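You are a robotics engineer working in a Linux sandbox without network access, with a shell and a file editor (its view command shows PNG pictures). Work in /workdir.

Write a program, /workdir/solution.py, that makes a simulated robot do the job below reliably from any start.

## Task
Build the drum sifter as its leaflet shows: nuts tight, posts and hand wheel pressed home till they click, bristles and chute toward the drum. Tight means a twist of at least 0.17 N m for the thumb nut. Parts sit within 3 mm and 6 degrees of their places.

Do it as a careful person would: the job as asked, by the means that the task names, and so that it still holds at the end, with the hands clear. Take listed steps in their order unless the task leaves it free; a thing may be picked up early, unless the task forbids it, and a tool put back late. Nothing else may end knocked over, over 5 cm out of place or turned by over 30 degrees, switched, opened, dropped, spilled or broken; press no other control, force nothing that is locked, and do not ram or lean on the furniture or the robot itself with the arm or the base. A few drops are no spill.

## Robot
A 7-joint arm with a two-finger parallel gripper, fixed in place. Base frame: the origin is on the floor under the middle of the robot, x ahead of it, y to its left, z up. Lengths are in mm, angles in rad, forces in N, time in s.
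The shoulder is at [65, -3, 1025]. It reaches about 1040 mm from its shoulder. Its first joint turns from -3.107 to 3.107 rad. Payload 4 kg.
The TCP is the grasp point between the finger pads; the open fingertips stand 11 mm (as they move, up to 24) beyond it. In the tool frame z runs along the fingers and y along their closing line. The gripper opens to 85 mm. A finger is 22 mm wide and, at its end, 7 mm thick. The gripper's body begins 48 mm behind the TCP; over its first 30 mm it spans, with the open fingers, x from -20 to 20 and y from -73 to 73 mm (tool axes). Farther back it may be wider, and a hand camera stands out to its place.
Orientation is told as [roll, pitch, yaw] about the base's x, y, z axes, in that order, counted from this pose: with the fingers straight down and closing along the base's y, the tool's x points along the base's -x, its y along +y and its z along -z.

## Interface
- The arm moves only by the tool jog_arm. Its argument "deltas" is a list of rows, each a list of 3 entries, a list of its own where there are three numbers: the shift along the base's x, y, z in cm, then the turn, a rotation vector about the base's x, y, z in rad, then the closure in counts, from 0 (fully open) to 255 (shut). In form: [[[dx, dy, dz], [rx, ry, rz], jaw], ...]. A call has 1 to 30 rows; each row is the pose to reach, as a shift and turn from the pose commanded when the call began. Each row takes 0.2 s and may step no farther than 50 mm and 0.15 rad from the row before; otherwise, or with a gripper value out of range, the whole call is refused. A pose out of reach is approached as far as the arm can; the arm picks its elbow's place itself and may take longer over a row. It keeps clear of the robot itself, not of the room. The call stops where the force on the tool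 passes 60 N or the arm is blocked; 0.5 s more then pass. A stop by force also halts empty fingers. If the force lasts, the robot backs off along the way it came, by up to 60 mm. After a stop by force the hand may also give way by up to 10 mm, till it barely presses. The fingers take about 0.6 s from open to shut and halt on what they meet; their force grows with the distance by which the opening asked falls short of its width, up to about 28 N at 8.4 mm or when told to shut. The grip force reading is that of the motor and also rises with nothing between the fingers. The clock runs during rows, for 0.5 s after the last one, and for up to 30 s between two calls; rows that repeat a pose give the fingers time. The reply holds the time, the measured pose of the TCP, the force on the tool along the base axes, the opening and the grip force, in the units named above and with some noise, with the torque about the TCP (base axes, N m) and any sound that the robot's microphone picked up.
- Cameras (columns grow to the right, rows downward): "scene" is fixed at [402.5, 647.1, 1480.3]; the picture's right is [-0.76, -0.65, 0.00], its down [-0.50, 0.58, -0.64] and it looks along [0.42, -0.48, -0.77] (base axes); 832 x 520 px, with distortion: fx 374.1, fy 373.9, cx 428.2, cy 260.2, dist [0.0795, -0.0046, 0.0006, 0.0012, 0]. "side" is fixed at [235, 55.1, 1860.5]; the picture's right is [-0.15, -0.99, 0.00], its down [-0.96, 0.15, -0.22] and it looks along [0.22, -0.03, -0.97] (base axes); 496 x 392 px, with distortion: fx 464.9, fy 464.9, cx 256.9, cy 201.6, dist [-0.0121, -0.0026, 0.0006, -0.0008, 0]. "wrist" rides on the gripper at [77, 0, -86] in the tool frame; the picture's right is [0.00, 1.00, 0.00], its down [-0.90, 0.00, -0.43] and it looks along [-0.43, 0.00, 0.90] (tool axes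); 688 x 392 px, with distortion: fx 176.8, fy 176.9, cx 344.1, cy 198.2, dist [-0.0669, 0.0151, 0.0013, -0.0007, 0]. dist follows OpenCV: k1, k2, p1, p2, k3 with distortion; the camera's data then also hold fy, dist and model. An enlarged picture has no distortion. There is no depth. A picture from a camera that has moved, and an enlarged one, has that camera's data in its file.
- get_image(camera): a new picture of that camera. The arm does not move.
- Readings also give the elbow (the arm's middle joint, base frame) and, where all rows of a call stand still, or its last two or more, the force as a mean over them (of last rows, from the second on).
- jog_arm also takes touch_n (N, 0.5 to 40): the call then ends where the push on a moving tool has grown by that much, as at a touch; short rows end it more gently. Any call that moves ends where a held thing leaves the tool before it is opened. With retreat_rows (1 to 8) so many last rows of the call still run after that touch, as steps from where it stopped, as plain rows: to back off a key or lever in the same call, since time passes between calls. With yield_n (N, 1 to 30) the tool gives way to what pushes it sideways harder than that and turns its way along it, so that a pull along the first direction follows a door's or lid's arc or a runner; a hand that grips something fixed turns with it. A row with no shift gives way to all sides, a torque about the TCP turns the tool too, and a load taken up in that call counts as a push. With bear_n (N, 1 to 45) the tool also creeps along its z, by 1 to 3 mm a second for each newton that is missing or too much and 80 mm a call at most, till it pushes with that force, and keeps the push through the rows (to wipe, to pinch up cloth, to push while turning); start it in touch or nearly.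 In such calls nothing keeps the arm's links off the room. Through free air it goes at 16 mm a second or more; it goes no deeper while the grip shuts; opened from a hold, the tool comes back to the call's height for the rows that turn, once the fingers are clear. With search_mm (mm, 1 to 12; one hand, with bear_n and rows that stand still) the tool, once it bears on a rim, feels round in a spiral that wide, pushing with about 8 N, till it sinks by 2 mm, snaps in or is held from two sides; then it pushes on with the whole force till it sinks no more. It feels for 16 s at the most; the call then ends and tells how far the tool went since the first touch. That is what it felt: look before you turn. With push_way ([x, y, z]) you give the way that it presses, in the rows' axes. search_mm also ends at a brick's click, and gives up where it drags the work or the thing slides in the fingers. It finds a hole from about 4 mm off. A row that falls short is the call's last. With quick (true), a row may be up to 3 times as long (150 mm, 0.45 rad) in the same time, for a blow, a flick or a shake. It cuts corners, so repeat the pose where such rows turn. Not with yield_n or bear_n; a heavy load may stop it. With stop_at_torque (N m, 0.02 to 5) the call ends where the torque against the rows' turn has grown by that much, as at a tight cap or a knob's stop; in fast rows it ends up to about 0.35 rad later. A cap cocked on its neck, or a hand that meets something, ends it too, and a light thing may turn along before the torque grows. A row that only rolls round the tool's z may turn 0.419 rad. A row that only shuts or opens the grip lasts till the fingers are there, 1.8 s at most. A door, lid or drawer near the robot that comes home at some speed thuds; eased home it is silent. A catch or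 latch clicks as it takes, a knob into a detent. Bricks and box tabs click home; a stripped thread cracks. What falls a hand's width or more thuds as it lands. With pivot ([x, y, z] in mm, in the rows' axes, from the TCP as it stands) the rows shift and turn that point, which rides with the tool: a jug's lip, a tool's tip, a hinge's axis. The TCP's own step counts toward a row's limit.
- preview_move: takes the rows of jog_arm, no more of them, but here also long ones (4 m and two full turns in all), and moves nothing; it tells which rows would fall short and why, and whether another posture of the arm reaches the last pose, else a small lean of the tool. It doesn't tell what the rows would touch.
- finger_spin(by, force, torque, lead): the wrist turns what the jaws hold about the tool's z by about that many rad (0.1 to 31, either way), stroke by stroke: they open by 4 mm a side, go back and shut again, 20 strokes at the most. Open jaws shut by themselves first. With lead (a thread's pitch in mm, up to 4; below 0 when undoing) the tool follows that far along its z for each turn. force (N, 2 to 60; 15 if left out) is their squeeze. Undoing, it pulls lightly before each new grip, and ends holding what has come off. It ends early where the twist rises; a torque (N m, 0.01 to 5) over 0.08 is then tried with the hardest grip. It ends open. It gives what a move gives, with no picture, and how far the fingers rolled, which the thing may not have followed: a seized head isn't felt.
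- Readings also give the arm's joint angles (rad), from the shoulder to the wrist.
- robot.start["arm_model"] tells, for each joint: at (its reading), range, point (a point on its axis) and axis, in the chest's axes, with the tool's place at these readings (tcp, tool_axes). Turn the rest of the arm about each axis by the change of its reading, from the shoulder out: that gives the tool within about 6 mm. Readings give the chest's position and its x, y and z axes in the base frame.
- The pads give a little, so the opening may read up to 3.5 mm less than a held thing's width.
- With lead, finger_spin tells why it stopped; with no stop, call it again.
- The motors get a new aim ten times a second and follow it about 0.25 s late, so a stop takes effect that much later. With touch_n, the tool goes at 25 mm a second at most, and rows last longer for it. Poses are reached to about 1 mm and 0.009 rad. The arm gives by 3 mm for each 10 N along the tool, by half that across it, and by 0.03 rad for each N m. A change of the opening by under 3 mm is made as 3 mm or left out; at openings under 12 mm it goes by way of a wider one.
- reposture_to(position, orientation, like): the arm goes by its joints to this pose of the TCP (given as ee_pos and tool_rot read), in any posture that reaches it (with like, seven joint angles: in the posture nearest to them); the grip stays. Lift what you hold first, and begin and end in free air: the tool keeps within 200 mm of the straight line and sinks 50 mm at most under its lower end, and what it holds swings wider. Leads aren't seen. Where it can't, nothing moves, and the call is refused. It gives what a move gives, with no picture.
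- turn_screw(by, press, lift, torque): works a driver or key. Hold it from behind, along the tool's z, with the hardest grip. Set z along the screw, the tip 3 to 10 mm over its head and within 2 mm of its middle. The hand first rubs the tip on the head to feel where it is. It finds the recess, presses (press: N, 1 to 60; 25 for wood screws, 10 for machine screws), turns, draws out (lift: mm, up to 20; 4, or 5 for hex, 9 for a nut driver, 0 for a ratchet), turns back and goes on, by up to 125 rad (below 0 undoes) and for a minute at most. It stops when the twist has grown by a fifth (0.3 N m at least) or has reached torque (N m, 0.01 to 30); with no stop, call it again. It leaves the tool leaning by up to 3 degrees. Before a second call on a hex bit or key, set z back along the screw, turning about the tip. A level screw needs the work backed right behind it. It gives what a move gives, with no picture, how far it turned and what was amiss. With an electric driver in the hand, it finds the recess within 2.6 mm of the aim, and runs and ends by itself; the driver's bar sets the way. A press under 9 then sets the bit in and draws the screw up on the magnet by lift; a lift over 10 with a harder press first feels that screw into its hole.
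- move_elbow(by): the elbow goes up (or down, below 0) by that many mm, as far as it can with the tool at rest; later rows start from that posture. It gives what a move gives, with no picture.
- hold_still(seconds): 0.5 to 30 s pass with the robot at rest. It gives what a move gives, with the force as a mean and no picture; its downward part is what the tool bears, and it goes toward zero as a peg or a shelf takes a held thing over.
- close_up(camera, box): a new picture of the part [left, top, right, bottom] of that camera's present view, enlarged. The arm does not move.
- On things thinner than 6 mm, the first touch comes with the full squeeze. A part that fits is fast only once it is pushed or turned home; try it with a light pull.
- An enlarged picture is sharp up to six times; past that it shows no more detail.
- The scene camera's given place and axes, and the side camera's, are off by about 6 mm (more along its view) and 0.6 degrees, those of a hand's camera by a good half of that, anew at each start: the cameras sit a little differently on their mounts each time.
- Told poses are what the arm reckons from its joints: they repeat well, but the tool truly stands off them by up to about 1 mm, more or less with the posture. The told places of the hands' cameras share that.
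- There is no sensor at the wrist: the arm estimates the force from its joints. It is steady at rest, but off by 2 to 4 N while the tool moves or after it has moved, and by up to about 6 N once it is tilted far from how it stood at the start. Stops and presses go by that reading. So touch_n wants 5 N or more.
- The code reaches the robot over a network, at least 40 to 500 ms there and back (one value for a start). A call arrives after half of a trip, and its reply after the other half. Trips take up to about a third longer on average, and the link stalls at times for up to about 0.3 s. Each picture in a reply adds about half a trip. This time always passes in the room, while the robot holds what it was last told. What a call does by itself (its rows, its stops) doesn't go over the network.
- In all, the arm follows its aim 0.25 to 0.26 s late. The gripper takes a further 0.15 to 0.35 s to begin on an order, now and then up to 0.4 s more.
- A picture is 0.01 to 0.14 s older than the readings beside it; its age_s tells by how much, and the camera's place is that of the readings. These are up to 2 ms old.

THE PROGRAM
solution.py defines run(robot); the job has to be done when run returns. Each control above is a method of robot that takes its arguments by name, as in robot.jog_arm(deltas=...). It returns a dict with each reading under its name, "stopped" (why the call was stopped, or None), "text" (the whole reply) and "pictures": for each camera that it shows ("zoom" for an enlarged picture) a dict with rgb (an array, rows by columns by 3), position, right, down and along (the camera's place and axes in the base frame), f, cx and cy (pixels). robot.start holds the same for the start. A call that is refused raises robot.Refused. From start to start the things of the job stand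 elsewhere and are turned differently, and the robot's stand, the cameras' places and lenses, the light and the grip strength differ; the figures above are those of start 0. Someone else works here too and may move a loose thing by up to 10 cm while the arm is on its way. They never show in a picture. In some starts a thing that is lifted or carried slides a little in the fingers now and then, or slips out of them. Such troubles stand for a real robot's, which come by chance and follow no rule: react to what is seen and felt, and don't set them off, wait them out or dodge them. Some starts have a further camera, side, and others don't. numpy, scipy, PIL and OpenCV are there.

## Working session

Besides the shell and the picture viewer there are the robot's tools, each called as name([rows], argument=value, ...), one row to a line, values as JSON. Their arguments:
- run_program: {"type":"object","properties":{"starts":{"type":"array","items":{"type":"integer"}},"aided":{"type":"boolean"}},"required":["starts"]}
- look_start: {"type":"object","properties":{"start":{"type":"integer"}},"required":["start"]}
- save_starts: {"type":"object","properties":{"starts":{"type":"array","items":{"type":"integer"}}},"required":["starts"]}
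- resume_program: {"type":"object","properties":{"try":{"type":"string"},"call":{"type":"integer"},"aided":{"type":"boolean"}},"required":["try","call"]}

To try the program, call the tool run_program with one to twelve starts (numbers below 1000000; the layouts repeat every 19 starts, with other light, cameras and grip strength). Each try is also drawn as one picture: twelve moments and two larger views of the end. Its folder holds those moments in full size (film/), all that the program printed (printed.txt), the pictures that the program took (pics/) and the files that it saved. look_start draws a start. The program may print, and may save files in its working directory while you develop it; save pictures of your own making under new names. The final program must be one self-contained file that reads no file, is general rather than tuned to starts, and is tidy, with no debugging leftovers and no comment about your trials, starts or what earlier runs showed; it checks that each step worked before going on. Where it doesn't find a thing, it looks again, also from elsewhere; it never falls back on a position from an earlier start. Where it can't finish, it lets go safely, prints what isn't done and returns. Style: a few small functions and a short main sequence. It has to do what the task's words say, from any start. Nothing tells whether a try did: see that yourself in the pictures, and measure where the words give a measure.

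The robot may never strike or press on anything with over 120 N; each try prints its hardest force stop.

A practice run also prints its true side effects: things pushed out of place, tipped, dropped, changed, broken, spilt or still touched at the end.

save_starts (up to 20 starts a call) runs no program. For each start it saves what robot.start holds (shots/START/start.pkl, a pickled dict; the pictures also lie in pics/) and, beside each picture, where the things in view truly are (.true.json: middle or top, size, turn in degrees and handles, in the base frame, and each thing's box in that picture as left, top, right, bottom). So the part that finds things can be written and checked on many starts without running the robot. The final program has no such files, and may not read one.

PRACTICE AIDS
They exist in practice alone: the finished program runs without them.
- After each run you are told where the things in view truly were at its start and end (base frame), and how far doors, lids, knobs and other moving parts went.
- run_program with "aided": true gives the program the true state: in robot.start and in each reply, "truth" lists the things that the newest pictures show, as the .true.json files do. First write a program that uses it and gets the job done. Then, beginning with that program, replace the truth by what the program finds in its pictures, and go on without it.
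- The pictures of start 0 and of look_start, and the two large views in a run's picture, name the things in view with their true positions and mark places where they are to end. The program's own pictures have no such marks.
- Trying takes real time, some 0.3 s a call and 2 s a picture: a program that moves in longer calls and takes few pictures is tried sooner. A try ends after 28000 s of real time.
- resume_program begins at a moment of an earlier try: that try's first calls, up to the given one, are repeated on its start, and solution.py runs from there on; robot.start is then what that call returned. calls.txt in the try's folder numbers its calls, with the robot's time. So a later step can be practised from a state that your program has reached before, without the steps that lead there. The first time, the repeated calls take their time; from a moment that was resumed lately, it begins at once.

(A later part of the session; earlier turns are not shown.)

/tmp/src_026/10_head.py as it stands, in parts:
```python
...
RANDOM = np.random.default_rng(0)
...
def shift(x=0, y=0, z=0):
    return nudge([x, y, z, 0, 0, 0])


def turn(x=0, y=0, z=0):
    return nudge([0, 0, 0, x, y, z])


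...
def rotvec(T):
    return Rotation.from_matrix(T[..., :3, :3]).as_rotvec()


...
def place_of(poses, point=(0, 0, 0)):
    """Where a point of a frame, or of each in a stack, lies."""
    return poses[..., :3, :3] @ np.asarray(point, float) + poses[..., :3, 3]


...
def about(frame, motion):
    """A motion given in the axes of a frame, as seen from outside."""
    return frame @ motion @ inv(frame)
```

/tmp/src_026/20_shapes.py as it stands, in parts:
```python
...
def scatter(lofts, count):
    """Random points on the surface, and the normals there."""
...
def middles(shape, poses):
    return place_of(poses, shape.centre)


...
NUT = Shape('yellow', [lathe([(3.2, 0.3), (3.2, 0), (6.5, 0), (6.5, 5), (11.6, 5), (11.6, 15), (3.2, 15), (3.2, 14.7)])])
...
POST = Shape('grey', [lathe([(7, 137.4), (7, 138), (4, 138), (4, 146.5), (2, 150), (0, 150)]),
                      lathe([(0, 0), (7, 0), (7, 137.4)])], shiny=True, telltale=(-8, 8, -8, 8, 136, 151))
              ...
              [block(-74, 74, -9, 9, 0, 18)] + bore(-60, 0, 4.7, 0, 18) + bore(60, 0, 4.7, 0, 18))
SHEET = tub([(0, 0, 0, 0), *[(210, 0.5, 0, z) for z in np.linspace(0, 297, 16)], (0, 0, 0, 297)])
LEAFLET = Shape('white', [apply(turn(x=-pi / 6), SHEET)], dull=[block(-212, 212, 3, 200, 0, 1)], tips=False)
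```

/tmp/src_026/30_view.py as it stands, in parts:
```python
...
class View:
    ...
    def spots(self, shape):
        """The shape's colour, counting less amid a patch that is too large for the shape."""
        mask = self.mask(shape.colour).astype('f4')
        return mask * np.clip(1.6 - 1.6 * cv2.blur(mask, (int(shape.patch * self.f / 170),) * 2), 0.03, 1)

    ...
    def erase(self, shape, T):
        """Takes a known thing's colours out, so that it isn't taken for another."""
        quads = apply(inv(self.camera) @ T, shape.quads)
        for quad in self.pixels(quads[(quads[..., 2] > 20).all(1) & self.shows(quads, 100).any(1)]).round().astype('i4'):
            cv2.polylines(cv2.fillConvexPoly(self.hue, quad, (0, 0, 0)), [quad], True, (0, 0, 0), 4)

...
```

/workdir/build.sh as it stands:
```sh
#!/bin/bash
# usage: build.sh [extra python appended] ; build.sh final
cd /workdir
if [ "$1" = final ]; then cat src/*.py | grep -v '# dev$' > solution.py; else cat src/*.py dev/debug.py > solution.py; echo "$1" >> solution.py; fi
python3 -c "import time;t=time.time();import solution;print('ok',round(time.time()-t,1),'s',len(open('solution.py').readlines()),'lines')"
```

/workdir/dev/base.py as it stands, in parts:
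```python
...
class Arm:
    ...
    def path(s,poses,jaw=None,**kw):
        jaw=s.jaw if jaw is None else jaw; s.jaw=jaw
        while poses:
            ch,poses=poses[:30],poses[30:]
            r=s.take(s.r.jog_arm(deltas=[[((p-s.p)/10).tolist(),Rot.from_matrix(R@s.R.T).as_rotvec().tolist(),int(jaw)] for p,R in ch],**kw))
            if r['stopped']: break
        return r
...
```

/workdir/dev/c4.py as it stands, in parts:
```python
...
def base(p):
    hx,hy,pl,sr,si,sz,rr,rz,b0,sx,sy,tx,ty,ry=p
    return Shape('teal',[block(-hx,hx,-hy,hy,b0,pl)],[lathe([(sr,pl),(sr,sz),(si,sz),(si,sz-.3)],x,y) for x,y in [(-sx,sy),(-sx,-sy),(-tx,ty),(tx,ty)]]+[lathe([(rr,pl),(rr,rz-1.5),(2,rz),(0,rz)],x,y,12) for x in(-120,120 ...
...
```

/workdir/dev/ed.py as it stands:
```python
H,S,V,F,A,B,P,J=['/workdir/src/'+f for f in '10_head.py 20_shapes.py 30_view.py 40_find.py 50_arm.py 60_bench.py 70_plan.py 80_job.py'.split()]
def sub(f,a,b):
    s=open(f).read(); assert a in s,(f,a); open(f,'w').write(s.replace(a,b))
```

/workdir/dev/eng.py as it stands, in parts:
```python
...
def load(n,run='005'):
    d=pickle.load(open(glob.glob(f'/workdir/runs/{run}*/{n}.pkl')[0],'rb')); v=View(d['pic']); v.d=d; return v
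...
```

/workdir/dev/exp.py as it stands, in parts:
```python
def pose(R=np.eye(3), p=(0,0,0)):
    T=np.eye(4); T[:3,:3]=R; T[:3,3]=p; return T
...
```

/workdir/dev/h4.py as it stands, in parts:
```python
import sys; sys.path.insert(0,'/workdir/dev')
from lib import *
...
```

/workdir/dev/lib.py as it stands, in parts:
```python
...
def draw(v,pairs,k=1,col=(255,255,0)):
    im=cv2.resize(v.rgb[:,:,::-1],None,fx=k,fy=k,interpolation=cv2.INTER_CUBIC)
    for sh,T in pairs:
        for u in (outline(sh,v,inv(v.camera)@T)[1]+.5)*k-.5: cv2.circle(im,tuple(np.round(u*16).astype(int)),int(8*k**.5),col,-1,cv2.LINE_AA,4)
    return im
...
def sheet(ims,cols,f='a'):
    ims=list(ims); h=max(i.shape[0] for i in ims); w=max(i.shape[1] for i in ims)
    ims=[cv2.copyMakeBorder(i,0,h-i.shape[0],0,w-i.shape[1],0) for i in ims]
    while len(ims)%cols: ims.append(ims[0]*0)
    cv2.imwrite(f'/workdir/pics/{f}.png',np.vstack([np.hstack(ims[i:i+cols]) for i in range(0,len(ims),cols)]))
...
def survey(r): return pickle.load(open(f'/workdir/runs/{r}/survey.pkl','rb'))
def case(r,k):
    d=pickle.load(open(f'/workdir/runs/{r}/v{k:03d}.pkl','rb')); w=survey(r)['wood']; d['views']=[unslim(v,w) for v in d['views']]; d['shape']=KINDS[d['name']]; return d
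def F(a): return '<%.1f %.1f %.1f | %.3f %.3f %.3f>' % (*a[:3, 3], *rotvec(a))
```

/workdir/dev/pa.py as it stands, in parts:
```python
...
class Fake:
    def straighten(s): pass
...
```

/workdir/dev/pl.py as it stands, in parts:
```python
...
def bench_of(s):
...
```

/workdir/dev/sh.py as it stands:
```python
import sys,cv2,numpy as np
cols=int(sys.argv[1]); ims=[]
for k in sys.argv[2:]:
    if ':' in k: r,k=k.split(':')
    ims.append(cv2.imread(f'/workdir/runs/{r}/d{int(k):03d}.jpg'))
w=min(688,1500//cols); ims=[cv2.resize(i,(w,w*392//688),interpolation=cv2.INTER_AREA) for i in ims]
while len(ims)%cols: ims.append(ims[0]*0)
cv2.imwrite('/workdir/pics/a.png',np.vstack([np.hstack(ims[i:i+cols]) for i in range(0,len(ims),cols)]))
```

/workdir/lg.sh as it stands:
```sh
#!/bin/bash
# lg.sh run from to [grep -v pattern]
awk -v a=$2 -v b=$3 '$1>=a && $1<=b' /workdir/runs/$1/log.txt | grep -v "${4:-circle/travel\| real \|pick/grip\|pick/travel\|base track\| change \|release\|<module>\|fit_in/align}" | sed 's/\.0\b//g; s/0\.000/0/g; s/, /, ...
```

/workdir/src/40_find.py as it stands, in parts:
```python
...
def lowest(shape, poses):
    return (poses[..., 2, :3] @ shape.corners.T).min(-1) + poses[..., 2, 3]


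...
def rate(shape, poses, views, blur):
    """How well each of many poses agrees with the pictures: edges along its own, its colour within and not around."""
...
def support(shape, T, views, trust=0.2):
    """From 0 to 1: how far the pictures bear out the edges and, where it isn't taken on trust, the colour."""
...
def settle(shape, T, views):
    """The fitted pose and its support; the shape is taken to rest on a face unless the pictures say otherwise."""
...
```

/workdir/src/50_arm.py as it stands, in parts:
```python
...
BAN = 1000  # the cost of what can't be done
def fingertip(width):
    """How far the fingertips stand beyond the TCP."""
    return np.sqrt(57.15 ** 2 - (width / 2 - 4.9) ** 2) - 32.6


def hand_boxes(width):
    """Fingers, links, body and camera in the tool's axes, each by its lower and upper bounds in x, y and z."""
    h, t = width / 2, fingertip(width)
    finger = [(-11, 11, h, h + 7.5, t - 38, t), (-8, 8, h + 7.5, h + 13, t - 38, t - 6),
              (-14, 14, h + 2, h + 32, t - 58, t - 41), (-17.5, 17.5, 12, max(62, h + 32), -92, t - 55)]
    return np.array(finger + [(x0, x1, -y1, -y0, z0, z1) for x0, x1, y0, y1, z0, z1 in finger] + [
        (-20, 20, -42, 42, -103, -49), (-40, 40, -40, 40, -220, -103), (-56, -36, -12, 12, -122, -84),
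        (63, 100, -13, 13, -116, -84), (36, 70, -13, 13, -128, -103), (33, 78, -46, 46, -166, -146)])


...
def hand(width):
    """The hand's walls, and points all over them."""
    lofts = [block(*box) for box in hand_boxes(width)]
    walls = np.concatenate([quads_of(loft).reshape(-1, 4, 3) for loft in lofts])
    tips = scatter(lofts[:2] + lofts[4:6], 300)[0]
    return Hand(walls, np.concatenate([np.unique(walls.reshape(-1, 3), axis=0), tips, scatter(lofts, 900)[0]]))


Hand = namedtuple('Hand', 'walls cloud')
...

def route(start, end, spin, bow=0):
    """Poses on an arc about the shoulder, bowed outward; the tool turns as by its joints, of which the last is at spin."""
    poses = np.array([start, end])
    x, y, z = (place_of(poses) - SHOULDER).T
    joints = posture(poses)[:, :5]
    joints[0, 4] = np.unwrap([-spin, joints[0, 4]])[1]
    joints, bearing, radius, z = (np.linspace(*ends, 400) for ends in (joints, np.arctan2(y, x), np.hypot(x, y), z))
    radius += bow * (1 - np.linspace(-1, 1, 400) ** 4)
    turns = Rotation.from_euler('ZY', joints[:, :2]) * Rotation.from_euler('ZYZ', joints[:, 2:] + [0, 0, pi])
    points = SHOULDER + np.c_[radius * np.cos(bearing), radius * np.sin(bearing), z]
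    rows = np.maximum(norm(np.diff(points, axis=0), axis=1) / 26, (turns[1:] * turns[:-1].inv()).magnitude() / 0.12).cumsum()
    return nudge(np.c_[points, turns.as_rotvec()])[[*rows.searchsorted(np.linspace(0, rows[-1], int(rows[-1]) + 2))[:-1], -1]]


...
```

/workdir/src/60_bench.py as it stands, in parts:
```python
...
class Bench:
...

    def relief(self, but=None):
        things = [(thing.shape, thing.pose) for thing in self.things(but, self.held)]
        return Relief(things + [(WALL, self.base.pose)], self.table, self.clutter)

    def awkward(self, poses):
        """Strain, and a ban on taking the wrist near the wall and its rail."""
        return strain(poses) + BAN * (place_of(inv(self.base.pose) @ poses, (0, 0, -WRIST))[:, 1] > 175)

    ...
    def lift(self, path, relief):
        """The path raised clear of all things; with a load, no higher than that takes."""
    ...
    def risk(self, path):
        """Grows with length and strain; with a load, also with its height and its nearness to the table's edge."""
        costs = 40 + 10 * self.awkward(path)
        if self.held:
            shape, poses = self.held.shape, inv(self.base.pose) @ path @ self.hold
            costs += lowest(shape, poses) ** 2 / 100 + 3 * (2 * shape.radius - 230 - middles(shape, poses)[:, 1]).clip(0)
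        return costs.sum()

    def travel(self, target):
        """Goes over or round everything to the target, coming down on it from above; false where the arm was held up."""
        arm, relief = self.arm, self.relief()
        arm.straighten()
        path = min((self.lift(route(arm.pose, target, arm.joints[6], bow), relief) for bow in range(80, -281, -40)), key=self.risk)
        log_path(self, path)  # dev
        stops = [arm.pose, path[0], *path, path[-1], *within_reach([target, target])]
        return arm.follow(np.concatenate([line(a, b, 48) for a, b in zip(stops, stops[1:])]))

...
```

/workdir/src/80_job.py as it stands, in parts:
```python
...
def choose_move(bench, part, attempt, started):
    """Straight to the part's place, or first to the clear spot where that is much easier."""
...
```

View /workdir/pics/a.png

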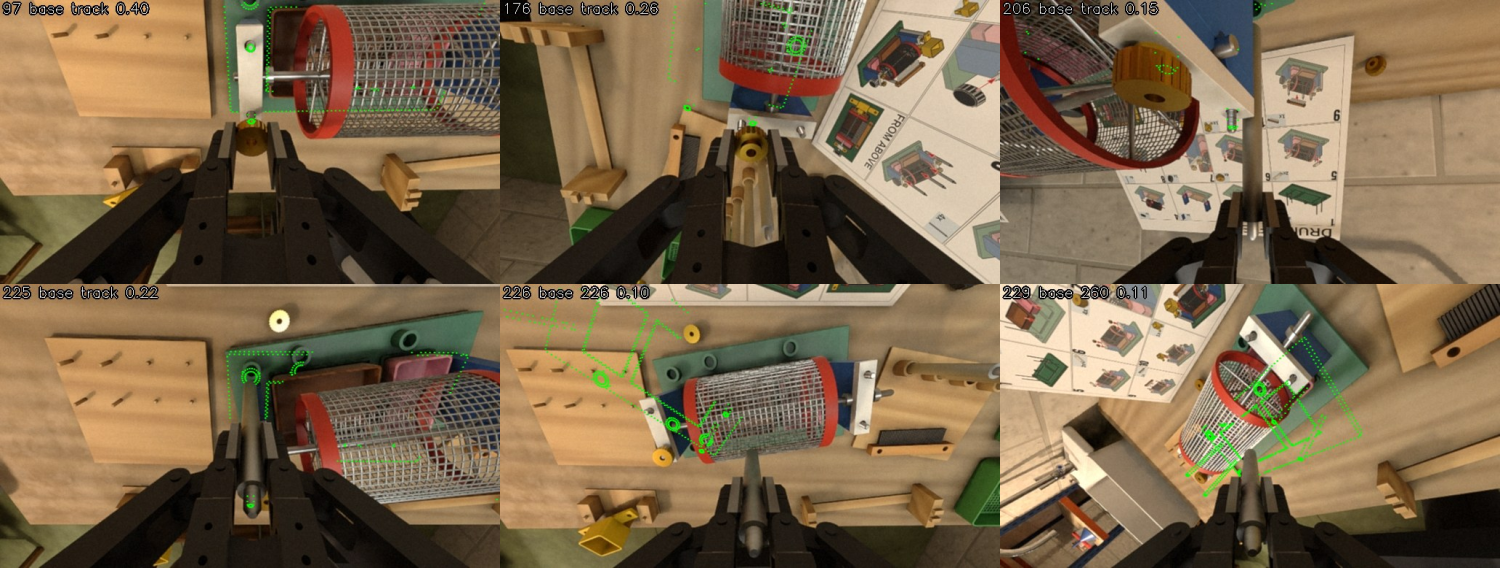

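```bash
cd /workdir; cat > dev/gap.py <<'E'
from pl import *
for L in map(int,sys.argv[1:]):
    b=bench_of(L); print(L,'leaflet',place_of(inv(b.base.pose)@b.leaflet.pose).round(),'base',place_of(b.base.pose).round())
    for idx,T0 in [(12,turn(y=pi/2)),(5,turn(z=pi/2)),(7,turn())]:
        for n,p in enumerate(b.parts):
            if n<idx: p.pose,p.mounted=b.base.pose@p.place,True
        p=b.parts[idx]; keep=p.pose
        for x in (-100,0,100):
            row=[]
            for y in range(93,140,7):
                T=shift(x,y,0)@T0@shift(*-p.shape.centre); p.pose=b.base.pose@shift(z=-lowest(p.shape,T))@T
                row.append('%5.0f'%choose_move(b,p,0,False).cost)
            print(p.kind.name[:4],x,' '.join(row),flush=True)
        b=bench_of(L)
E
cd dev; time python3 gap.py 8
```

```text
8 leaflet [-31. 142.   0.] base [525.  93. 740.]
post -100   379   377   340   355   335  1017  1017
post 0  1017  1017  1017  1017  1017  1017  1017
post 100  1017  1017  1017  1017  1017  1017  1018
keep -100  1026    56  1026   448   395    41  1026
keep 0  1026  1026  1026  1026  1026  1026  1026
keep 100  1026  1026  1026  1026  1026  1026  1026
nut -100  1002    21    33    14    16    39  1002
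nut 0  1003  1003    38    81  1003  1003  1003
nut 100  1002  1002   132   131  1002  1002  1002
real	1m13.610s
user	1m11.509s
sys	0m1.946s
```

```bash
cd /workdir; python3 - <<'E'
import sys; sys.path.insert(0,'/workdir/dev')
from ed import *
sub(A,"max(62, h + 32), -92","max(63 + h / 5, h + 32), -92")
sub(A,"""    return Hand(walls, np.concatenate([np.unique(walls.reshape(-1, 3), axis=0), tips, scatter(lofts, 900)[0]]))
""","""    cloud = np.concatenate([np.unique(walls.reshape(-1, 3), axis=0), tips, scatter(lofts, 900)[0]])
    taper = width / 2 + 34 + 0.8 * (fingertip(width) - 50 - cloud[:, 2]).clip(0)  # the links slope toward the fingers
    cloud[:, 1] = cloud[:, 1].clip(-taper, taper)
    return Hand(walls, cloud)
""")
sub(S,"np.linspace(0, 297, 16)","np.linspace(0, 297, 16)")
E
cd dev; time python3 gap.py 8; python3 - <<'E'
from lib import *
for f in sorted(glob.glob('/workdir/runs/02[0-7]*/survey.pkl')):
    S=pickle.load(open(f,'rb')); T=inv(S['base'])@S['leaflet']; print(int(f.split('start')[1].split('/')[0])%19,place_of(T)[:2].round().astype(int).tolist(),round(rotvec(T)[2],2),end=' | ')
E
```

```text
8 leaflet [-31. 142.   0.] base [525.  93. 740.]
post -100   379   377   119    74   335  1017  1017
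post 0  1017  1017  1017  1017  1017  1017  1017
post 100  1017  1017   343   513  1017  1017  1018
keep -100  1026    56  1026    25   395    41  1026
keep 0  1026  1026  1026  1026  1026  1026  1026
keep 100  1026  1026  1026  1026  1026  1026  1026
nut -100  1002    21    33    12    16    24  1002
nut 0  1003  1003    38    81  1003  1003  1003
nut 100  1002  1002   172   132  1002  1002  1002
2 [4, 154] 0.01 | 5 [-77, 138] 0.1 | 7 [0, 153] 0.0 | 8 [-31, 143] -0.04 | 9 [0, 117] 0.04 | 0 [87, 158] 0.01 | 10 [-3, 159] 0.01 | 11 [-2, 146] 0.02 | 15 [17, 150] -0.01 | 16 [-69, 152] 0.03 | 17 [49, 140] 0.0 | 18 [-10, 148] -0.02 | 1 [10, 136] -0.04 | 2 [4, 154] 0.01 | 4 [16, 146] 0.06 | 8 [-31, 143] -0.04 | 11 [-2, 146] 0.02 | 18 [-10, 148] -0.02 | 2 [5, 154] 0.01 | 4 [16, 147] 0.06 | 11 [-2, 146] 0.02 | 14 [0, 154] -0.0 | 15 [17, 150] -0.0 | 1 [9, 136] -0.04 | 3 [18, 153] -0.02 | 5 [-77, 138] 0.1 | 6 [0, 154] 0.0 | 7 [0, 153] 0.0 | 13 [19, 157] 0.0 | 0 [87, 158] 0.0 | 1 [9, 136] -0.04 | 2 [4, 154] 0.01 | 8 [-31, 142] -0.04 | 9 [-1, 118] 0.04 | 10 [-4, 158] 0.01 | 12 [19, 140] 0.06 | 
real	1m10.617s
user	1m8.738s
sys	0m1.938s
```

```bash
cd /workdir; for r in 027_start103:3 027_start104:1; do R=${r%:*}; t=$(grep "DROP post" runs/$R/log.txt | sed -n ${r#*:}p | awk '{print $1}'); awk -v t=$t '$1>=t' runs/$R/log.txt | grep "found\|GAVE\|DROP" | sed '/GAVE/q' | cut -c1-140; done; cat src/30_view.py | sed -n 1,125p
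```

```text
 1762 DROP post 7/16 at [57.5, 89.4] h 62
 1778 found post 115 [0.4, 0.07] <635.5 5.6 745.5 | -1.253 1.180 1.253> moved [16.0, 46.1, -67.6] pics [237, 238]
 1791 found post 260 [0.3, 0.29] <475.6 64.0 737.6 | 0.182 0.600 -0.441> moved [-117.5, -38.4, 53.0] pics [239, 240, 241]
 1800 found post 115 [0.25, 0.19] <561.2 -66.4 748.3 | -0.216 0.140 2.051> moved [40.4, -93.8, 18.5] pics [242, 243]
 1855 found post None [0.23] <645.7 -85.9 754.0 | -1.184 1.225 1.184> moved [134.5, -52.6, -49.1] pics []
 1878 found post 115 [0.39, 0.11] <655.5 14.2 782.2 | -1.235 -1.508 -0.921> moved [-8.0, 95.8, 8.1] pics [244, 245]
 1941 found post None [0.22] <613.9 206.5 807.6 | 1.501 -1.736 1.163> moved [-17.2, 56.0, 10.6] pics []
 1964 found post 115 [0.28, 0.19] <568.7 202.9 734.8 | -0.000 0.000 -0.047> moved [-54.4, 62.1, 37.2] pics [246, 247]
 1964 GAVE UP
  840 DROP post 8/21 at [88.8, 129.8] h 108
  855 found post 115 [0.25, 0.04] <633.9 217.8 786.2 | 1.486 1.354 -0.934> moved [-18.7, 91.8, -52.4] pics [112, 113]
  871 found post 260 [0.27, 0.07] <640.4 234.9 744.4 | 1.134 -1.267 1.314> moved [-14.4, 105.0, -68.0] pics [114, 115, 116]
  881 found post 115 [0.29, 0.25] <641.2 85.6 764.3 | -1.471 0.995 0.919> moved [-1.5, -0.3, 6.4] pics [117, 118]
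  956 found post None [0.25] <623.8 229.9 787.8 | 0.474 -2.345 1.849> moved [-9.4, -2.8, 20.2] pics []
  979 found post 115 [0.38, 0.23] <613.7 205.4 742.0 | 0.000 -0.000 -2.049> moved [-17.7, 47.8, 47.8] pics [119, 120]
 1060 found post None [0.18] <622.6 199.4 835.2 | 1.194 -2.301 1.139> moved [15.2, -63.5, -29.6] pics []
 1084 found post 115 [0.4, 0.19] <587.4 213.9 742.1 | -0.029 -0.160 -0.423> moved [-52.5, 76.6, 28.7] pics [121, 122]
 1084 GAVE UP


# ---------------------------------------------------------------- pictures

COLOURS = {  # by redness, yellowness and lightness, each counted from the table's wood
    'teal': lambda r, y, v: (r < -0.28) & (abs(y + 0.1) < 0.22),
    'blue': lambda r, y, v: (r < -0.1) & (y < -0.4),
    'pink': lambda r, y, v: (abs(r - 0.28) < 0.28) & (y < -0.13) & (r - y > 0.28),
    'red': lambda r, y, v: (r > 0.42) & (y < 0.3),
    'brown': lambda r, y, v: (abs(r - 0.45 * y - 0.18) < 0.11) & (abs(y - 0.2) < 0.35),
    'yellow': lambda r, y, v: (r > -0.17) & (y - r > 0.3) & (y + 0.25 * v > 0.2),
    'white': lambda r, y, v: (abs(r + 0.2) < 0.16) & (abs(y + 0.23) < 0.14) & (v > 0),
    'black': lambda r, y, v: (abs(r + 0.13) < 0.15) & (abs(y + 0.2) < 0.16) & (v < 0.1),
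    'grey': lambda r, y, v: (abs(r + 0.17) < 0.15) & (abs(y + 0.22) < 0.16) & (v > -0.9),
    'wood': lambda r, y, v: (abs(r - 0.4 * y) < 0.07) & (abs(y - 0.11) < 0.2)}


def hues(rgb):
    return np.log(rgb.astype('f4') + 8) @ np.array([[1, -1, 0], [0, 1, -1], [1 / 3] * 3], 'f4').T


def wood_of(pictures):
    """The commonest light hue."""
    samples = np.concatenate([hues(picture['rgb'][::6, ::6]).reshape(-1, 3) for picture in pictures])
    wood = np.median(samples[samples[:, 2] > np.median(samples[:, 2])], 0)
    for _ in range(3):
        wood = np.median(samples[norm((samples - wood) * [1, 1, 0.2], axis=1) < 0.1], 0)
    return wood


def blurred(image, blur):
    return cv2.GaussianBlur(image.astype('f4'), (0, 0), blur)


def sample(image, uv):
    return cv2.remap(image, uv.astype('f4'), None, cv2.INTER_LINEAR)


def camera_pose(picture):
    axes = np.array([picture['right'], picture['down'], picture['along']]).T
    return nudge([*picture['position'], *Rotation.from_matrix(axes).as_rotvec()])


class View:
    """An enlarged picture of the wrist camera; mount is the error of that camera's told place."""

    def __init__(self, picture, mount, wood, hand=np.zeros((0, 4, 3))):
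        self.f, self.middle = float(picture['f']), np.array([picture['cx'], picture['cy']], 'f4')
        self.told = camera_pose(picture)
        self.camera, self.maps = self.told @ mount, {}
        self.screens, self.fingers = apply(inv(self.camera), hand), len(hand)
        self.rgb, self.hue = picture['rgb'], hues(blurred(picture['rgb'], 0.8)) - wood
        self.log = blurred(np.log(self.rgb + 20.0), 0.6)

    def mask(self, colour):
        return COLOURS[colour](*self.hue.transpose(2, 0, 1))

    @cached_property
    def ridges(self):
        """The thinned edges: their strength times the cosine and sine of twice their direction."""
        dx, dy = (cv2.Sobel(self.log, -1, *order, scale=0.25) for order in ((1, 0), (0, 1)))
        thin = cv2.Canny((dx * 1000).astype('i2'), (dy * 1000).astype('i2'), 40, 60, L2gradient=True) > 0
        tensor = np.dstack([(dx * dx - dy * dy).sum(2), 2 * (dx * dy).sum(2)])
        return tensor * (thin / (norm(tensor, axis=2) + 0.12 ** 2))[..., None].astype('f4')

    def spots(self, shape):
        """The shape's colour, counting less amid a patch that is too large for the shape."""
        mask = self.mask(shape.colour).astype('f4')
        return mask * np.clip(1.6 - 1.6 * cv2.blur(mask, (int(shape.patch * self.f / 170),) * 2), 0.03, 1)

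    def clues(self, shape, blur):
        """Blurred maps of the edges, one of the shape's colour and one that is full all over, in thousandths."""
        if (shape, blur) not in self.maps:
            edges, tint = blurred(self.ridges, blur) * blur * 2.5, blurred(self.spots(shape), blur)
            edges /= np.maximum(norm(edges, axis=2, keepdims=True), 1)
            self.maps[shape, blur] = (1000 * np.dstack([edges, tint, np.ones_like(tint)])).astype('i2')
        return self.maps[shape, blur]

    def pixels(self, points):
        return points[..., :2] * (self.f / np.maximum(points[..., 2:], 1)) + self.middle

    def shows(self, points, radius=0):
        """Whether points, given in the camera's axes, lie within a radius of what the picture shows."""
        half = np.array(self.rgb.shape[1::-1]) / 2
        beyond = (abs(self.pixels(points) - half) - half + 3).max(-1)
        return (beyond * points[..., 2] < radius * self.f) & (points[..., 2] > 20)

    def screen(self, shape, T):
        """Takes note of a thing that may hide others."""
        self.screens = np.concatenate([self.screens, apply(inv(self.camera) @ T, shape.walls)])

    def erase(self, shape, T):
        """Takes a known thing's colours out, so that it isn't taken for another."""
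        quads = apply(inv(self.camera) @ T, shape.quads)
        for quad in self.pixels(quads[(quads[..., 2] > 20).all(1) & self.shows(quads, 100).any(1)]).round().astype('i4'):
            cv2.polylines(cv2.fillConvexPoly(self.hue, quad, (0, 0, 0)), [quad], True, (0, 0, 0), 4)

    def bares(self, shape, poses):
        """At which of the poses the middle of the shape is in the picture, and behind nothing but the hand."""
        points = apply(inv(self.camera), middles(shape, poses))
        bare = self.shows(points, shape.radius * 0.7)
        bare[bare] = ~hidden(points[bare], self.screens[self.fingers:])
        return bare

    def steps(self, uv, normal, reach):
        """Offsets and weights of the steps in colour along short lines across expected edges."""
        along = np.arange(-reach - 2, reach + 3.0)
        grid = (uv[:, None, None] + along[:, None, None] * normal[:, None, None]
                + np.array([[-1.2], [0], [1.2]]) * (normal[:, ::-1] * [1, -1])[:, None, None])
        lines = cv2.remap(self.log, grid.astype('f4').reshape(len(uv), -1, 2), None, cv2.INTER_LINEAR,
                          borderMode=cv2.BORDER_REPLICATE).reshape(len(uv), len(along), 3, 3).mean(2)
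        slope = norm(lines[:, 2:] - lines[:, :-2], axis=2)
        a, b, c = slope[:, :-2], slope[:, 1:-1], slope[:, 2:]
        offset = along[2:-2] + np.clip(0.5 * (a - c) / np.minimum(a - 2 * b + c, -1e-6), -0.5, 0.5)
        return offset, np.where((b > a) & (b >= c), b * b / (b * b + 0.12 ** 2), 0)


def hidden(points, quads):
    """Which points lie behind some quad, seen from the origin."""
    normal = unit(areas(quads))
    level = (normal * quads[:, 0]).sum(1)
    quads, normal, level = (a[level < 0].astype('f4') for a in (quads, normal, level))
    points = points.T.astype('f4')
    covered = normal @ points < level[:, None] - 0.8
    for k in range(4):
```

```bash
cd /workdir; python3 dev/sh.py 3 027_start103:237 238 239 027_start104:112 113 114 117 118 027_start107:180
```

```text
(no output)
```

View /workdir/pics/a.png

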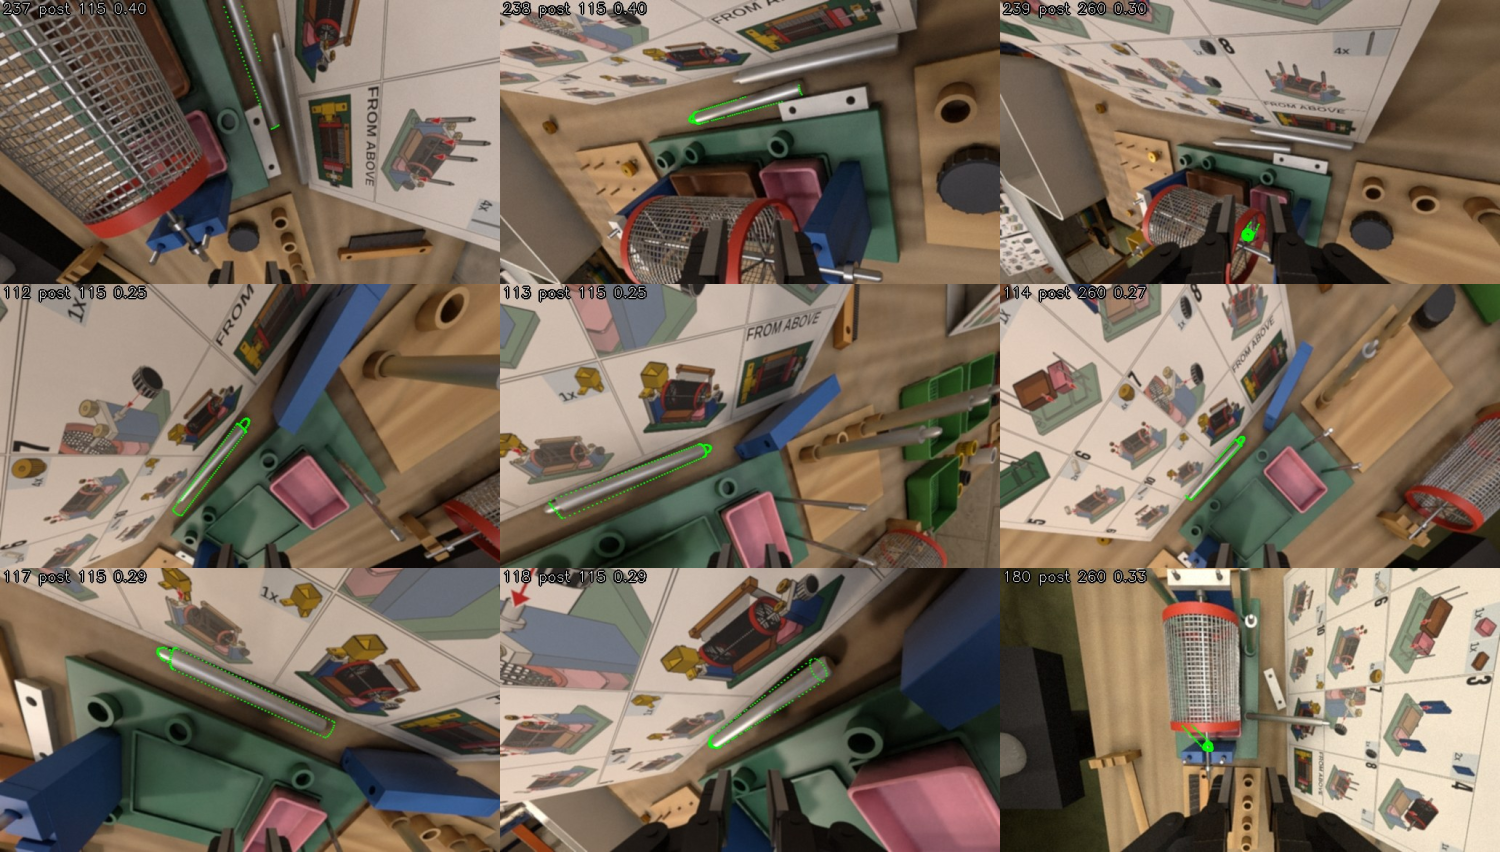

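```bash
cd /workdir/dev; sed -n 125,180p ../src/30_view.py; cat > t1.py <<'E'
from lib import *
r='027_start104'; S=survey(r); ims=[]
for k in (112,114,117):
    d=case(r,k); V=d['views']
    for v in V: v.erase(LEAFLET,S['leaflet'])
    for sg in (1,-1):
        T=shift(637,159,747)@turn(x=sg*pi/2)@shift(z=-75)
        best=max((settle(POST,shift(0,dy,0)@T,V) for dy in (-6,0,6)),key=lambda f:f[1]); print(k,sg,F(best[0]),middles(POST,best[0]),round(best[1],2),[round(support(POST,best[0],[v]),2) for v in V],[round(support(POST,best[0],[v],1),2) for v in V],rate(POST,best[0][None],V,3),rate(POST,d['found'][0][0][None],V,3))
    for v in V[:2]: ims+=[cv2.resize(draw(v,[(POST,best[0])]),(375,214)),cv2.resize(cv2.cvtColor((v.spots(POST)*255).astype('u1'),cv2.COLOR_GRAY2BGR),(375,214))]
sheet(ims,4)
E
python3 t1.py
```

```text
    for k in range(4):
        covered &= np.cross(quads[:, k], quads[:, (k + 1) % 4]) @ points <= 0
    return covered.any(0)


def in_sight(shape, view, M, points, facing):
    """Indices of the points that the view shows of the shape at M in its axes, thinned out as they face it less."""
    points = apply(M, points)
    index = np.flatnonzero((facing > np.arange(len(points)) * 0.618 % 1) & view.shows(points))
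    return index[~hidden(points[index], np.concatenate([apply(M, shape.quads), view.screens]))]


def outline(shape, view, M):
    """The edge points in sight, their pixels, and the directions across the edges there."""
    rays = unit(inv(M)[:3, 3] - shape.edge)
    a, b = np.einsum('nkj,nj->kn', shape.normals, rays) > 0
    facing = np.where(shape.sharp, a | b, a != b) * 1.2 * norm(np.cross(rays, shape.tangent), axis=1)
    index = in_sight(shape, view, M, shape.edge, facing)
    points = shape.edge[index]
    uv = view.pixels(apply(M, points))
    return points, uv, unit(view.pixels(apply(M, points + 0.1 * shape.tangent[index])) - uv)[:, ::-1] * [1, -1]


def fit(sightings, place, spread, reaches=(6, 3, 2)):
    """The parameters x at which the edges of (shape, view) pairs, put at place(x), match their pictures."""
    spread = np.array(spread, float) + 1e-6
    x = np.zeros(len(spread))
    for reach in reaches:
        seen = [(k, view, *outline(shape, view, M)) for k, ((shape, view), M) in enumerate(zip(sightings, place(x)))]
        seen = [item for item in seen if len(item[2])]
        if not seen:
            break

        def moved(x):
            M = place(x)
            return np.concatenate([((view.pixels(apply(M[k], points)) - uv) * normal).sum(1)
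                                   for k, view, points, uv, normal in seen])
        offset, weight = map(np.concatenate, zip(*[view.steps(uv, n, reach + 1) for _, view, _, uv, n in seen]))
        now = moved(x)
        slopes = np.array([(moved(x + 1e-3 * step) - now) / 1e-3 for step in np.diag(spread)]).T
        for blur in np.geomspace(reach / 2, max(reach / 6, 0.7), 8):
            error = offset - moved(x)[:, None]
            share = weight * np.exp(-0.5 * (error / blur) ** 2)
            share /= (share.sum(1, keepdims=True) + 0.15) * 8 * blur ** 2
            stiffness = (slopes.T * share.sum(1)) @ slopes + np.eye(len(x))
            x = x + spread * np.linalg.solve(stiffness, slopes.T @ (share * error).sum(1) - x / spread)
    return x


def refine(shape, T, views, spread, frame=None, reaches=(6, 3, 2)):
    """Fits a pose; spread tells how far it may shift and turn in the axes of a frame, by default about its middle."""
    frame = shift(*apply(T, shape.centre)) if frame is None else frame
    eyes, inner = np.reshape([inv(view.camera) @ frame for view in views], (-1, 4, 4)), inv(frame) @ T
    x = fit([(shape, view) for view in views], lambda x: eyes @ (nudge(x) @ inner), spread, reaches)
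    return frame @ nudge(x) @ inner
112 1 <640.6 235.5 748.6 | 1.571 -0.015 -0.015> [639.232 160.467 748.574] 0.32 [np.float64(0.35), np.float64(0.23)] [np.float64(0.45), np.float64(0.36)] [0.118] [0.156]
112 -1 <637.7 85.8 746.4 | -1.571 0.007 -0.007> [638.405 160.826 746.398] 0.27 [np.float64(0.27), np.float64(0.23)] [np.float64(0.41), np.float64(0.42)] [0.114] [0.156]
114 1 <640.4 234.3 746.6 | 1.571 0.005 0.005> [640.851 159.261 746.624] 0.24 [np.float64(0.23), np.float64(0.13), np.float64(0.3)] [np.float64(0.52), np.float64(0.32), np.float64(0.43)] [0.056] [0.118]
114 -1 <642.6 85.3 748.2 | -1.571 -0.020 0.020> [640.64  160.279 748.168] 0.27 [np.float64(0.2), np.float64(0.2), np.float64(0.32)] [np.float64(0.55), np.float64(0.44), np.float64(0.51)] [0.058] [0.118]
117 1 <639.0 232.3 745.8 | 1.571 -0.006 -0.006> [638.45  157.347 745.793] 0.25 [np.float64(0.28), np.float64(0.21)] [np.float64(0.43), np.float64(0.35)] [0.096] [0.137]
117 -1 <638.0 85.1 746.6 | -1.571 -0.005 0.005> [637.514 160.101 746.592] 0.35 [np.float64(0.38), np.float64(0.27)] [np.float64(0.58), np.float64(0.44)] [0.117] [0.137]
```

View /workdir/pics/a.png

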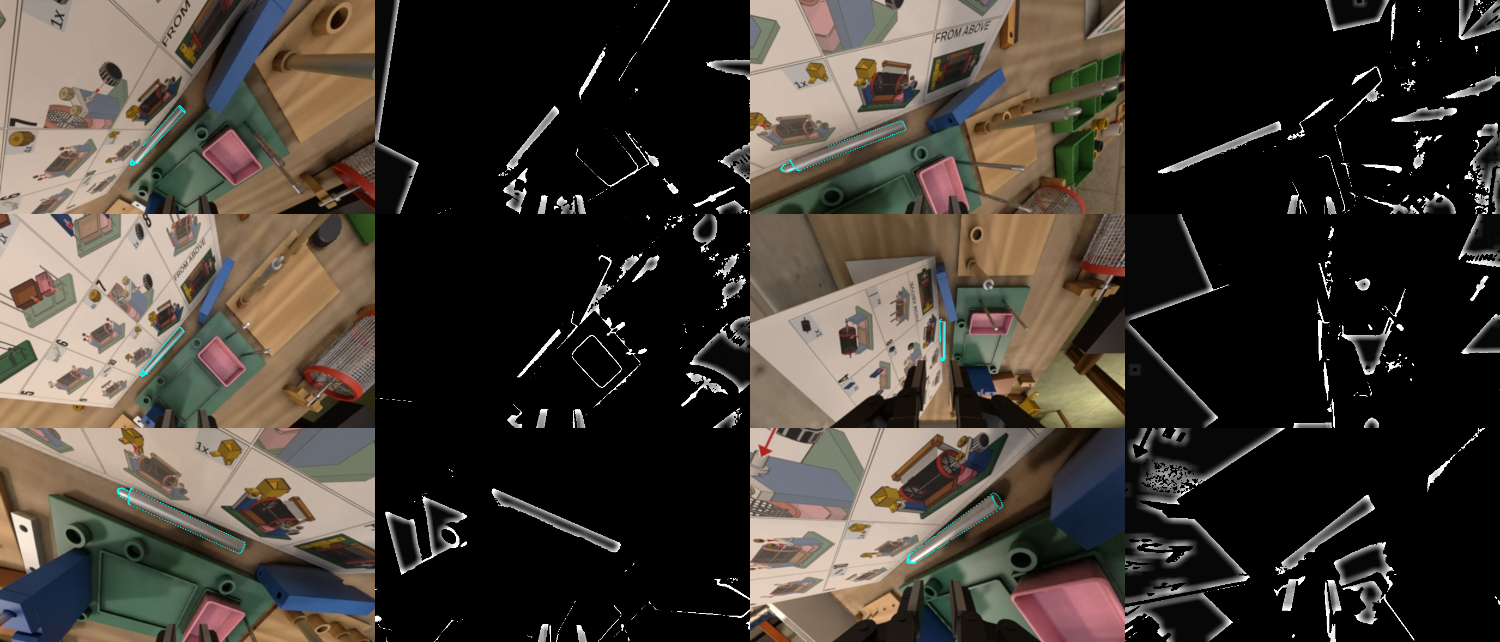

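```bash
cd /workdir; ./lg.sh 027_start105 1620 1733 'circle/travel\| real \|pick/grip\|pick/travel\|base track\| change \|release\|<module>\|fit_in/align\| path \|straighten\|offset\|sweep\|_dropping\|handle' 170;  ./lg.sh 027_start105 504 751 '\.\ \| real ' 150; python3 dev/sh.py 4 027_start105:163 164 167 168 171 172 174 175 43 44 45 48
```

```text
 1624 goal 5.85
 1624 DROP nut 8/26 at [-318.1,9.1] h 32.6
 1627   . travel/cut [580.4,454.4,804.1] F [-0.2,2.2,1.4] w 45.1 q [-0.3,0.1,0.5,0.4] 
 1629   . cut/grip [580.5,454.4,803.9] F [-0.2,2.2,1.4] w 0 q [-0.3,0.1,0.5,0.4] 
 1629 LOST nut <585.1 462.4 739.9 | -0.070 -0.076 -2.019>
 1640 found nut 53.8 [0.34,0.01] <626.7 476.2 753.5 | -1.374 0.906 -0.906> moved [48.3,16.1,6.1] pics [164,165]
 1655 found nut 260 [0.7,0.5] <637.2 481.7 743.3 | -0 0 -1.941> moved [3.6,2.4,-2.7] pics [166,167,168]
 1664 found nut 53.8 [0.53,0.54] <637.5 481.2 743.6 | -0 0 -1.766> moved [0.4,-0.4,0.3] pics [169,170]
 1664 plan 62.7 skew 1 w 23 gc 0 lean [0,0] q [[0,1.6,-0.7,0],[-0,1.1,-0.2,1.4]]
 1664 plan 15.2 skew 0 w 23 gc 2 lean [15,15] q [[0.2,1.2,-1.1,0.6],[-0.6,0.5,2,2]]
 1673 found nut hover [0.58] <637.5 481.5 743.6 | 0 0 -1.538> moved [0,0.3,0] pics [171]
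 1682 goal 1.17
 1688 hold 25 0.20/0.36 <2.6 0.1 1 | 0.005 0.003 -0> pic 172
 1690   . park/present [416.6,197.4,791.9] F [-0.8,0.5,-1.1] w 21.1 q [-0.5,0.2,0.5,1.3] 
 1695   . park/advance [417.5,196.8,766.9] F [-0.7,1.2,0.2] w 21.1 q [-0.5,0.2,0.4,1.3] stopped in row 19 TOUCH
 1695 short -1.82
 1708 found nut 53.8 [0.55,0.51] <415.3 204.6 734.5 | -0 0 -3.030> moved [-0.2,-0.1,-0.1] pics [173,174]
 1708 plan 0.16 skew 0 w 23 gc 0 lean [0,0] q [[0,0.5,-1.7,2],[-0,1.1,1.6,1.4]]
 1718 found nut hover [0.59] <414.4 205.9 738 | 0 -0 2.203> moved [-0.9,1.2,-1.4] pics [175]
 1727 goal 0.389
 1732 hold 11 0.26/0.37 <-2 0.5 3.8 | -0.005 -0.017 -0.001> pic 177
  504 goal 0.22
  504 path 14 h [65,64,120,161,166,170,170] xy [[258,-194],[143,-66],[12,0]]
  504 DROP drum 16/19 at [12,0] h 121
  511 LOST drum <574.5 144.8 791.7 | -0.001 0.007 -1.575>
  522 found drum 188 [0.22,0.2] <582.3 266.3 815.3 | 0.086 0.084 -1.675> moved [6.5,121.7,22.4] pics [44,45]
  537 found drum 260 [0.16,0.11] <586.7 -8.9 804.3 | 1.458 -1.405 -0.998> moved [12.8,-153.7,12.8] pics [46,47,48]
  547 found drum 188 [0.25,0.12] <547.1 24.6 801.7 | 0.142 0.297 1.456> moved [-26.4,-96.3,8.7] pics [49,50]
  624 found drum None [0.08] <689.4 208.9 879.8 | 1.191 0.459 -2.520> moved [107.7,74.4,78.8] pics []
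  646 found drum 188 [0.22,0.07] <568.2 132 822.8 | -1.930 2.092 -0.206> moved [-114.8,-87.1,-48.9] pics [51,52]
  732 found drum None [0.07] <653.1 169.4 800 | 2.704 1.573 0.200> moved [-23.2,-27.4,-69.2] pics []
  751 found drum 188 [0.21,0.05] <571.7 165.4 881.5 | 0.136 1.478 -0.934> moved [-89.3,-19.7,69.7] pics [53,54]
  751 GAVE UP
  751 ==== PART keeper <120 0 118 | 0 0 0>grep: warning: stray \ before white space
```

View /workdir/pics/a.png

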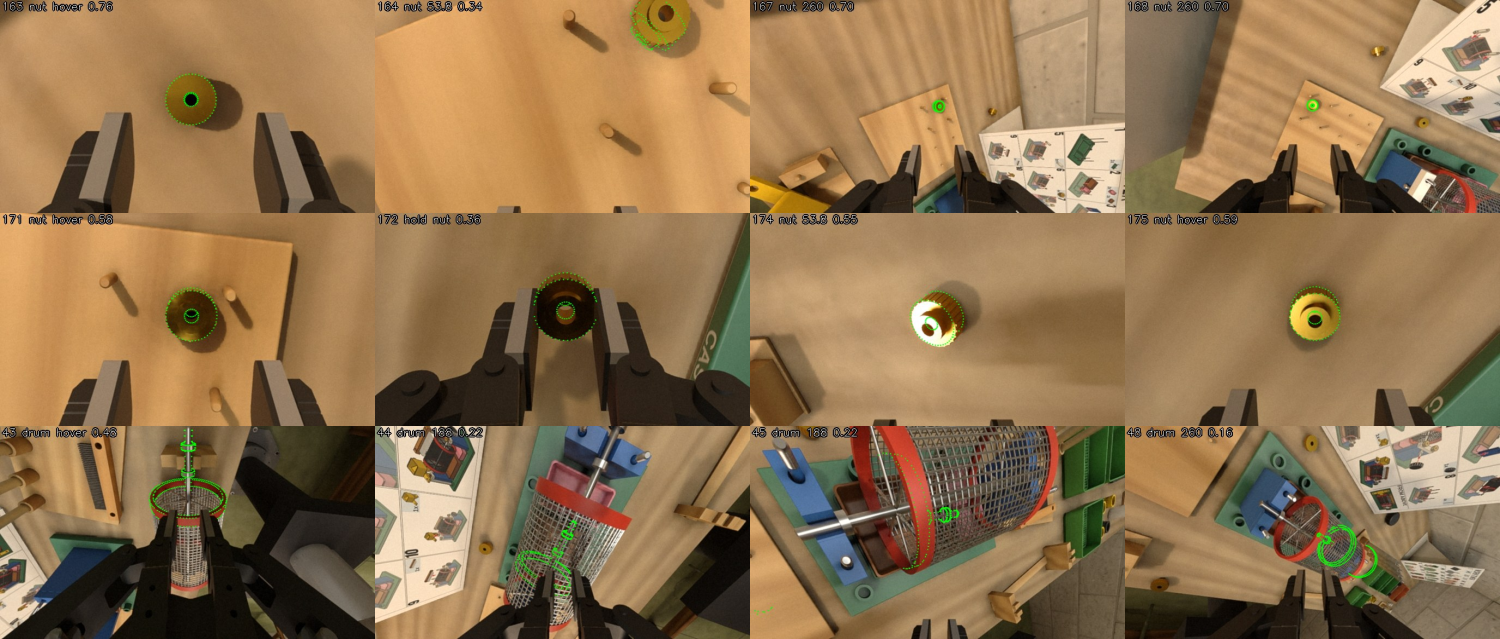

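```bash
cd /workdir; grep -h "fit_in/screw" runs/026*/log.txt runs/025*/log.txt | grep rolled | sed 's/.* w \([0-9]*\)[0-9.]* q \[[^]]*\]/\1/; s/rolled: [0-9.]*//; s/strokes: [0-9]*//; s/[0-9.]* N m//' | cut -c1-110 | sort | uniq -c; cd dev; cat > t2.py <<'E'
from lib import *
r='027_start105'
for k in (169,173):
    d=case(r,k); V=d['views']; T=d['found'][0][0]; print(k,F(T),d['found'][0][1])
    for dz in (0,5):
        U=shift(z=dz)@about(shift(*middles(NUT,T)),turn(x=pi))@T
        U,s=settle(NUT,U,V); print('  inv',F(U),lowest(NUT,U),s)
E
python3 t2.py
```

```text
      2 31 stops so far: 1 fingers  
     36 32 fingers  
     16 32 fingers   stopped: the twist at the wrist rose to the torque asked for
      6 32 stops so far: 1 fingers  
      4 32 stops so far: 1 fingers   stopped: the twist at the wrist rose to the torque asked for
      1 33 fingers  
      1 33 fingers   stopped: the twist at the wrist rose to the torque asked for
     18 34 fingers  
     11 34 fingers   stopped: the twist at the wrist rose to the torque asked for
      1 35 fingers  
169 <637.5 481.3 763.7 | 1.217 -2.896 -0.000> 0.5348037411103642
  inv <637.5 481.3 748.5 | 0.000 -0.000 2.368> 748.4552816051187 0.38638542949625443
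  inv <637.1 481.1 752.8 | 0.000 0.000 2.382> 752.8302671910932 0.34564424636738184
173 <415.3 204.6 734.5 | -0.000 0.000 -3.030> 0.5467424475853139
  inv <415.4 204.4 749.8 | 0.248 3.132 -0.000> 734.8173353586506 0.31118614546376394
  inv <414.8 204.1 754.4 | 0.294 3.128 0.000> 739.4366623597793 0.42715921948582397
```

```bash
cd /workdir; cp -r src /tmp/src_027; python3 - <<'E'
import sys; sys.path.insert(0,'/workdir/dev')
from ed import *
# routes
sub(A,'''def route(start, end, spin, bow=0):
    """Poses on an arc about the shoulder, bowed outward; the tool turns as by its joints, of which the last is at spin."""''',
'''def route(start, end, spin, bows=np.zeros((3, 2))):
    """Poses on an arc about the shoulder, the tool turning as by its joints, of which the last is at spin.

    The bows bend the start, middle and end of the arc, outward and sideways.
    """''')
sub(A,"""    radius += bow * (1 - np.linspace(-1, 1, 400) ** 4)
""","""    share = np.linspace(0, 1, 400)[:, None]
    outward, sideways = (share ** [1, 3, 5] * (1 - share) ** [5, 3, 1] * [15, 64, 15] @ bows).T
    radius, bearing = radius + outward, bearing + sideways / radius
""")
sub(B,'''        """Grows with length and strain; with a load, also with its height and its nearness to the table's edge."""
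        costs = 40 + 10 * self.awkward(path)
        if self.held:
            shape, poses = self.held.shape, inv(self.base.pose) @ path @ self.hold
            costs += lowest(shape, poses) ** 2 / 100 + 3 * (2 * shape.radius - 230 - middles(shape, poses)[:, 1]).clip(0)
        return costs.sum()
''','''        """Grows with length and strain, and where a load is high, near the table's edge, or over or behind the base."""
        costs = 40 + 10 * self.awkward(path)
        if self.held:
            shape, poses = self.held.shape, inv(self.base.pose) @ path @ self.hold
            x, y, _ = middles(shape, poses).T
            costs += lowest(shape, poses) ** 2 / 100 + 3 * (2 * shape.radius - 240 - y).clip(0) + 5 * (y - 120).clip(0)
            costs += 10 * np.minimum(210 - abs(x), 120 + y).clip(0, 50)
        return costs.sum()

    def best_path(self, target):
        """The path of the least risk among ever closer tries."""
        relief, bows = self.relief(), np.zeros((3, 2))

        def bowed(bows):
            return self.lift(route(self.arm.pose, target, self.arm.joints[6], bows), relief)
        for size in np.geomspace(150, 25, 12) if self.held or self.risk(bowed(bows)) > 10 * BAN else []:
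            bows = min([bows, *RANDOM.normal(bows, size, (24, 3, 2))], key=lambda bows: self.risk(bowed(bows)))
        return bowed(bows)
''')
sub(B,'''        arm, relief = self.arm, self.relief()
        arm.straighten()
        path = min((self.lift(route(arm.pose, target, arm.joints[6], bow), relief) for bow in range(80, -281, -40)), key=self.risk)
''','''        arm = self.arm
        arm.straighten()
        path = self.best_path(target)
''')
sub(B,'''    def relief(self, but=None):
        things = [(thing.shape, thing.pose) for thing in self.things(but, self.held)]''','''    def relief(self, *but):
        things = [(thing.shape, thing.pose) for thing in self.things(*but, self.held)]''')
E
./build.sh ''; cd dev; time python3 pa.py 6 13 2 0
```

```text
ok 2.4 s 1489 lines
6 long 13/62 shor 32/77 stan 28/171 stan 19/171 drum 20/133 keep 42/171 keep 20/171 nut 23/171 nut 21/170 nut 19/187 nut 23/35 nut 30/171 whee 27/103 post 23/91 post 30/68 post 21/85 post 22/70 brus 25/196 hopp 26/181 22
13 long 14/66 shor 36/99 stan 31/170 stan 20/171 drum 19/142 keep 44/171 keep 20/171 nut 26/43 nut 20/171 nut 18/171 nut 17/192 nut 34/171 whee 25/103 post 24/95 post 32/68 post 16/63 post 20/63 brus 22/196 hopp 24/181 22
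2 long 20/94 shor 13/123 stan 31/171 stan 15/171 drum 20/133 keep 47/171! keep 27/61 keep 24/171 nut 22/170 nut 17/170 nut 36/171 nut 25/171 whee 29/103 post 23/68 post 29/68 post 24/63 post 23/82 brus 30/196 hopp 22/181 24
0 long 13/62 shor 33/171 stan 28/171 stan 17/171 drum 19/166 keep 30/171 keep 17/171 nut 21/171 nut 17/171 nut 23/46 nut 19/171 nut 26/39 nut 27/171 whee 23/103 post 26/91 post 29/74 post 18/70 post 14/63 brus 26/196 hopp 21/181 23
real	1m33.983s
user	1m32.667s
sys	0m1.239s
```

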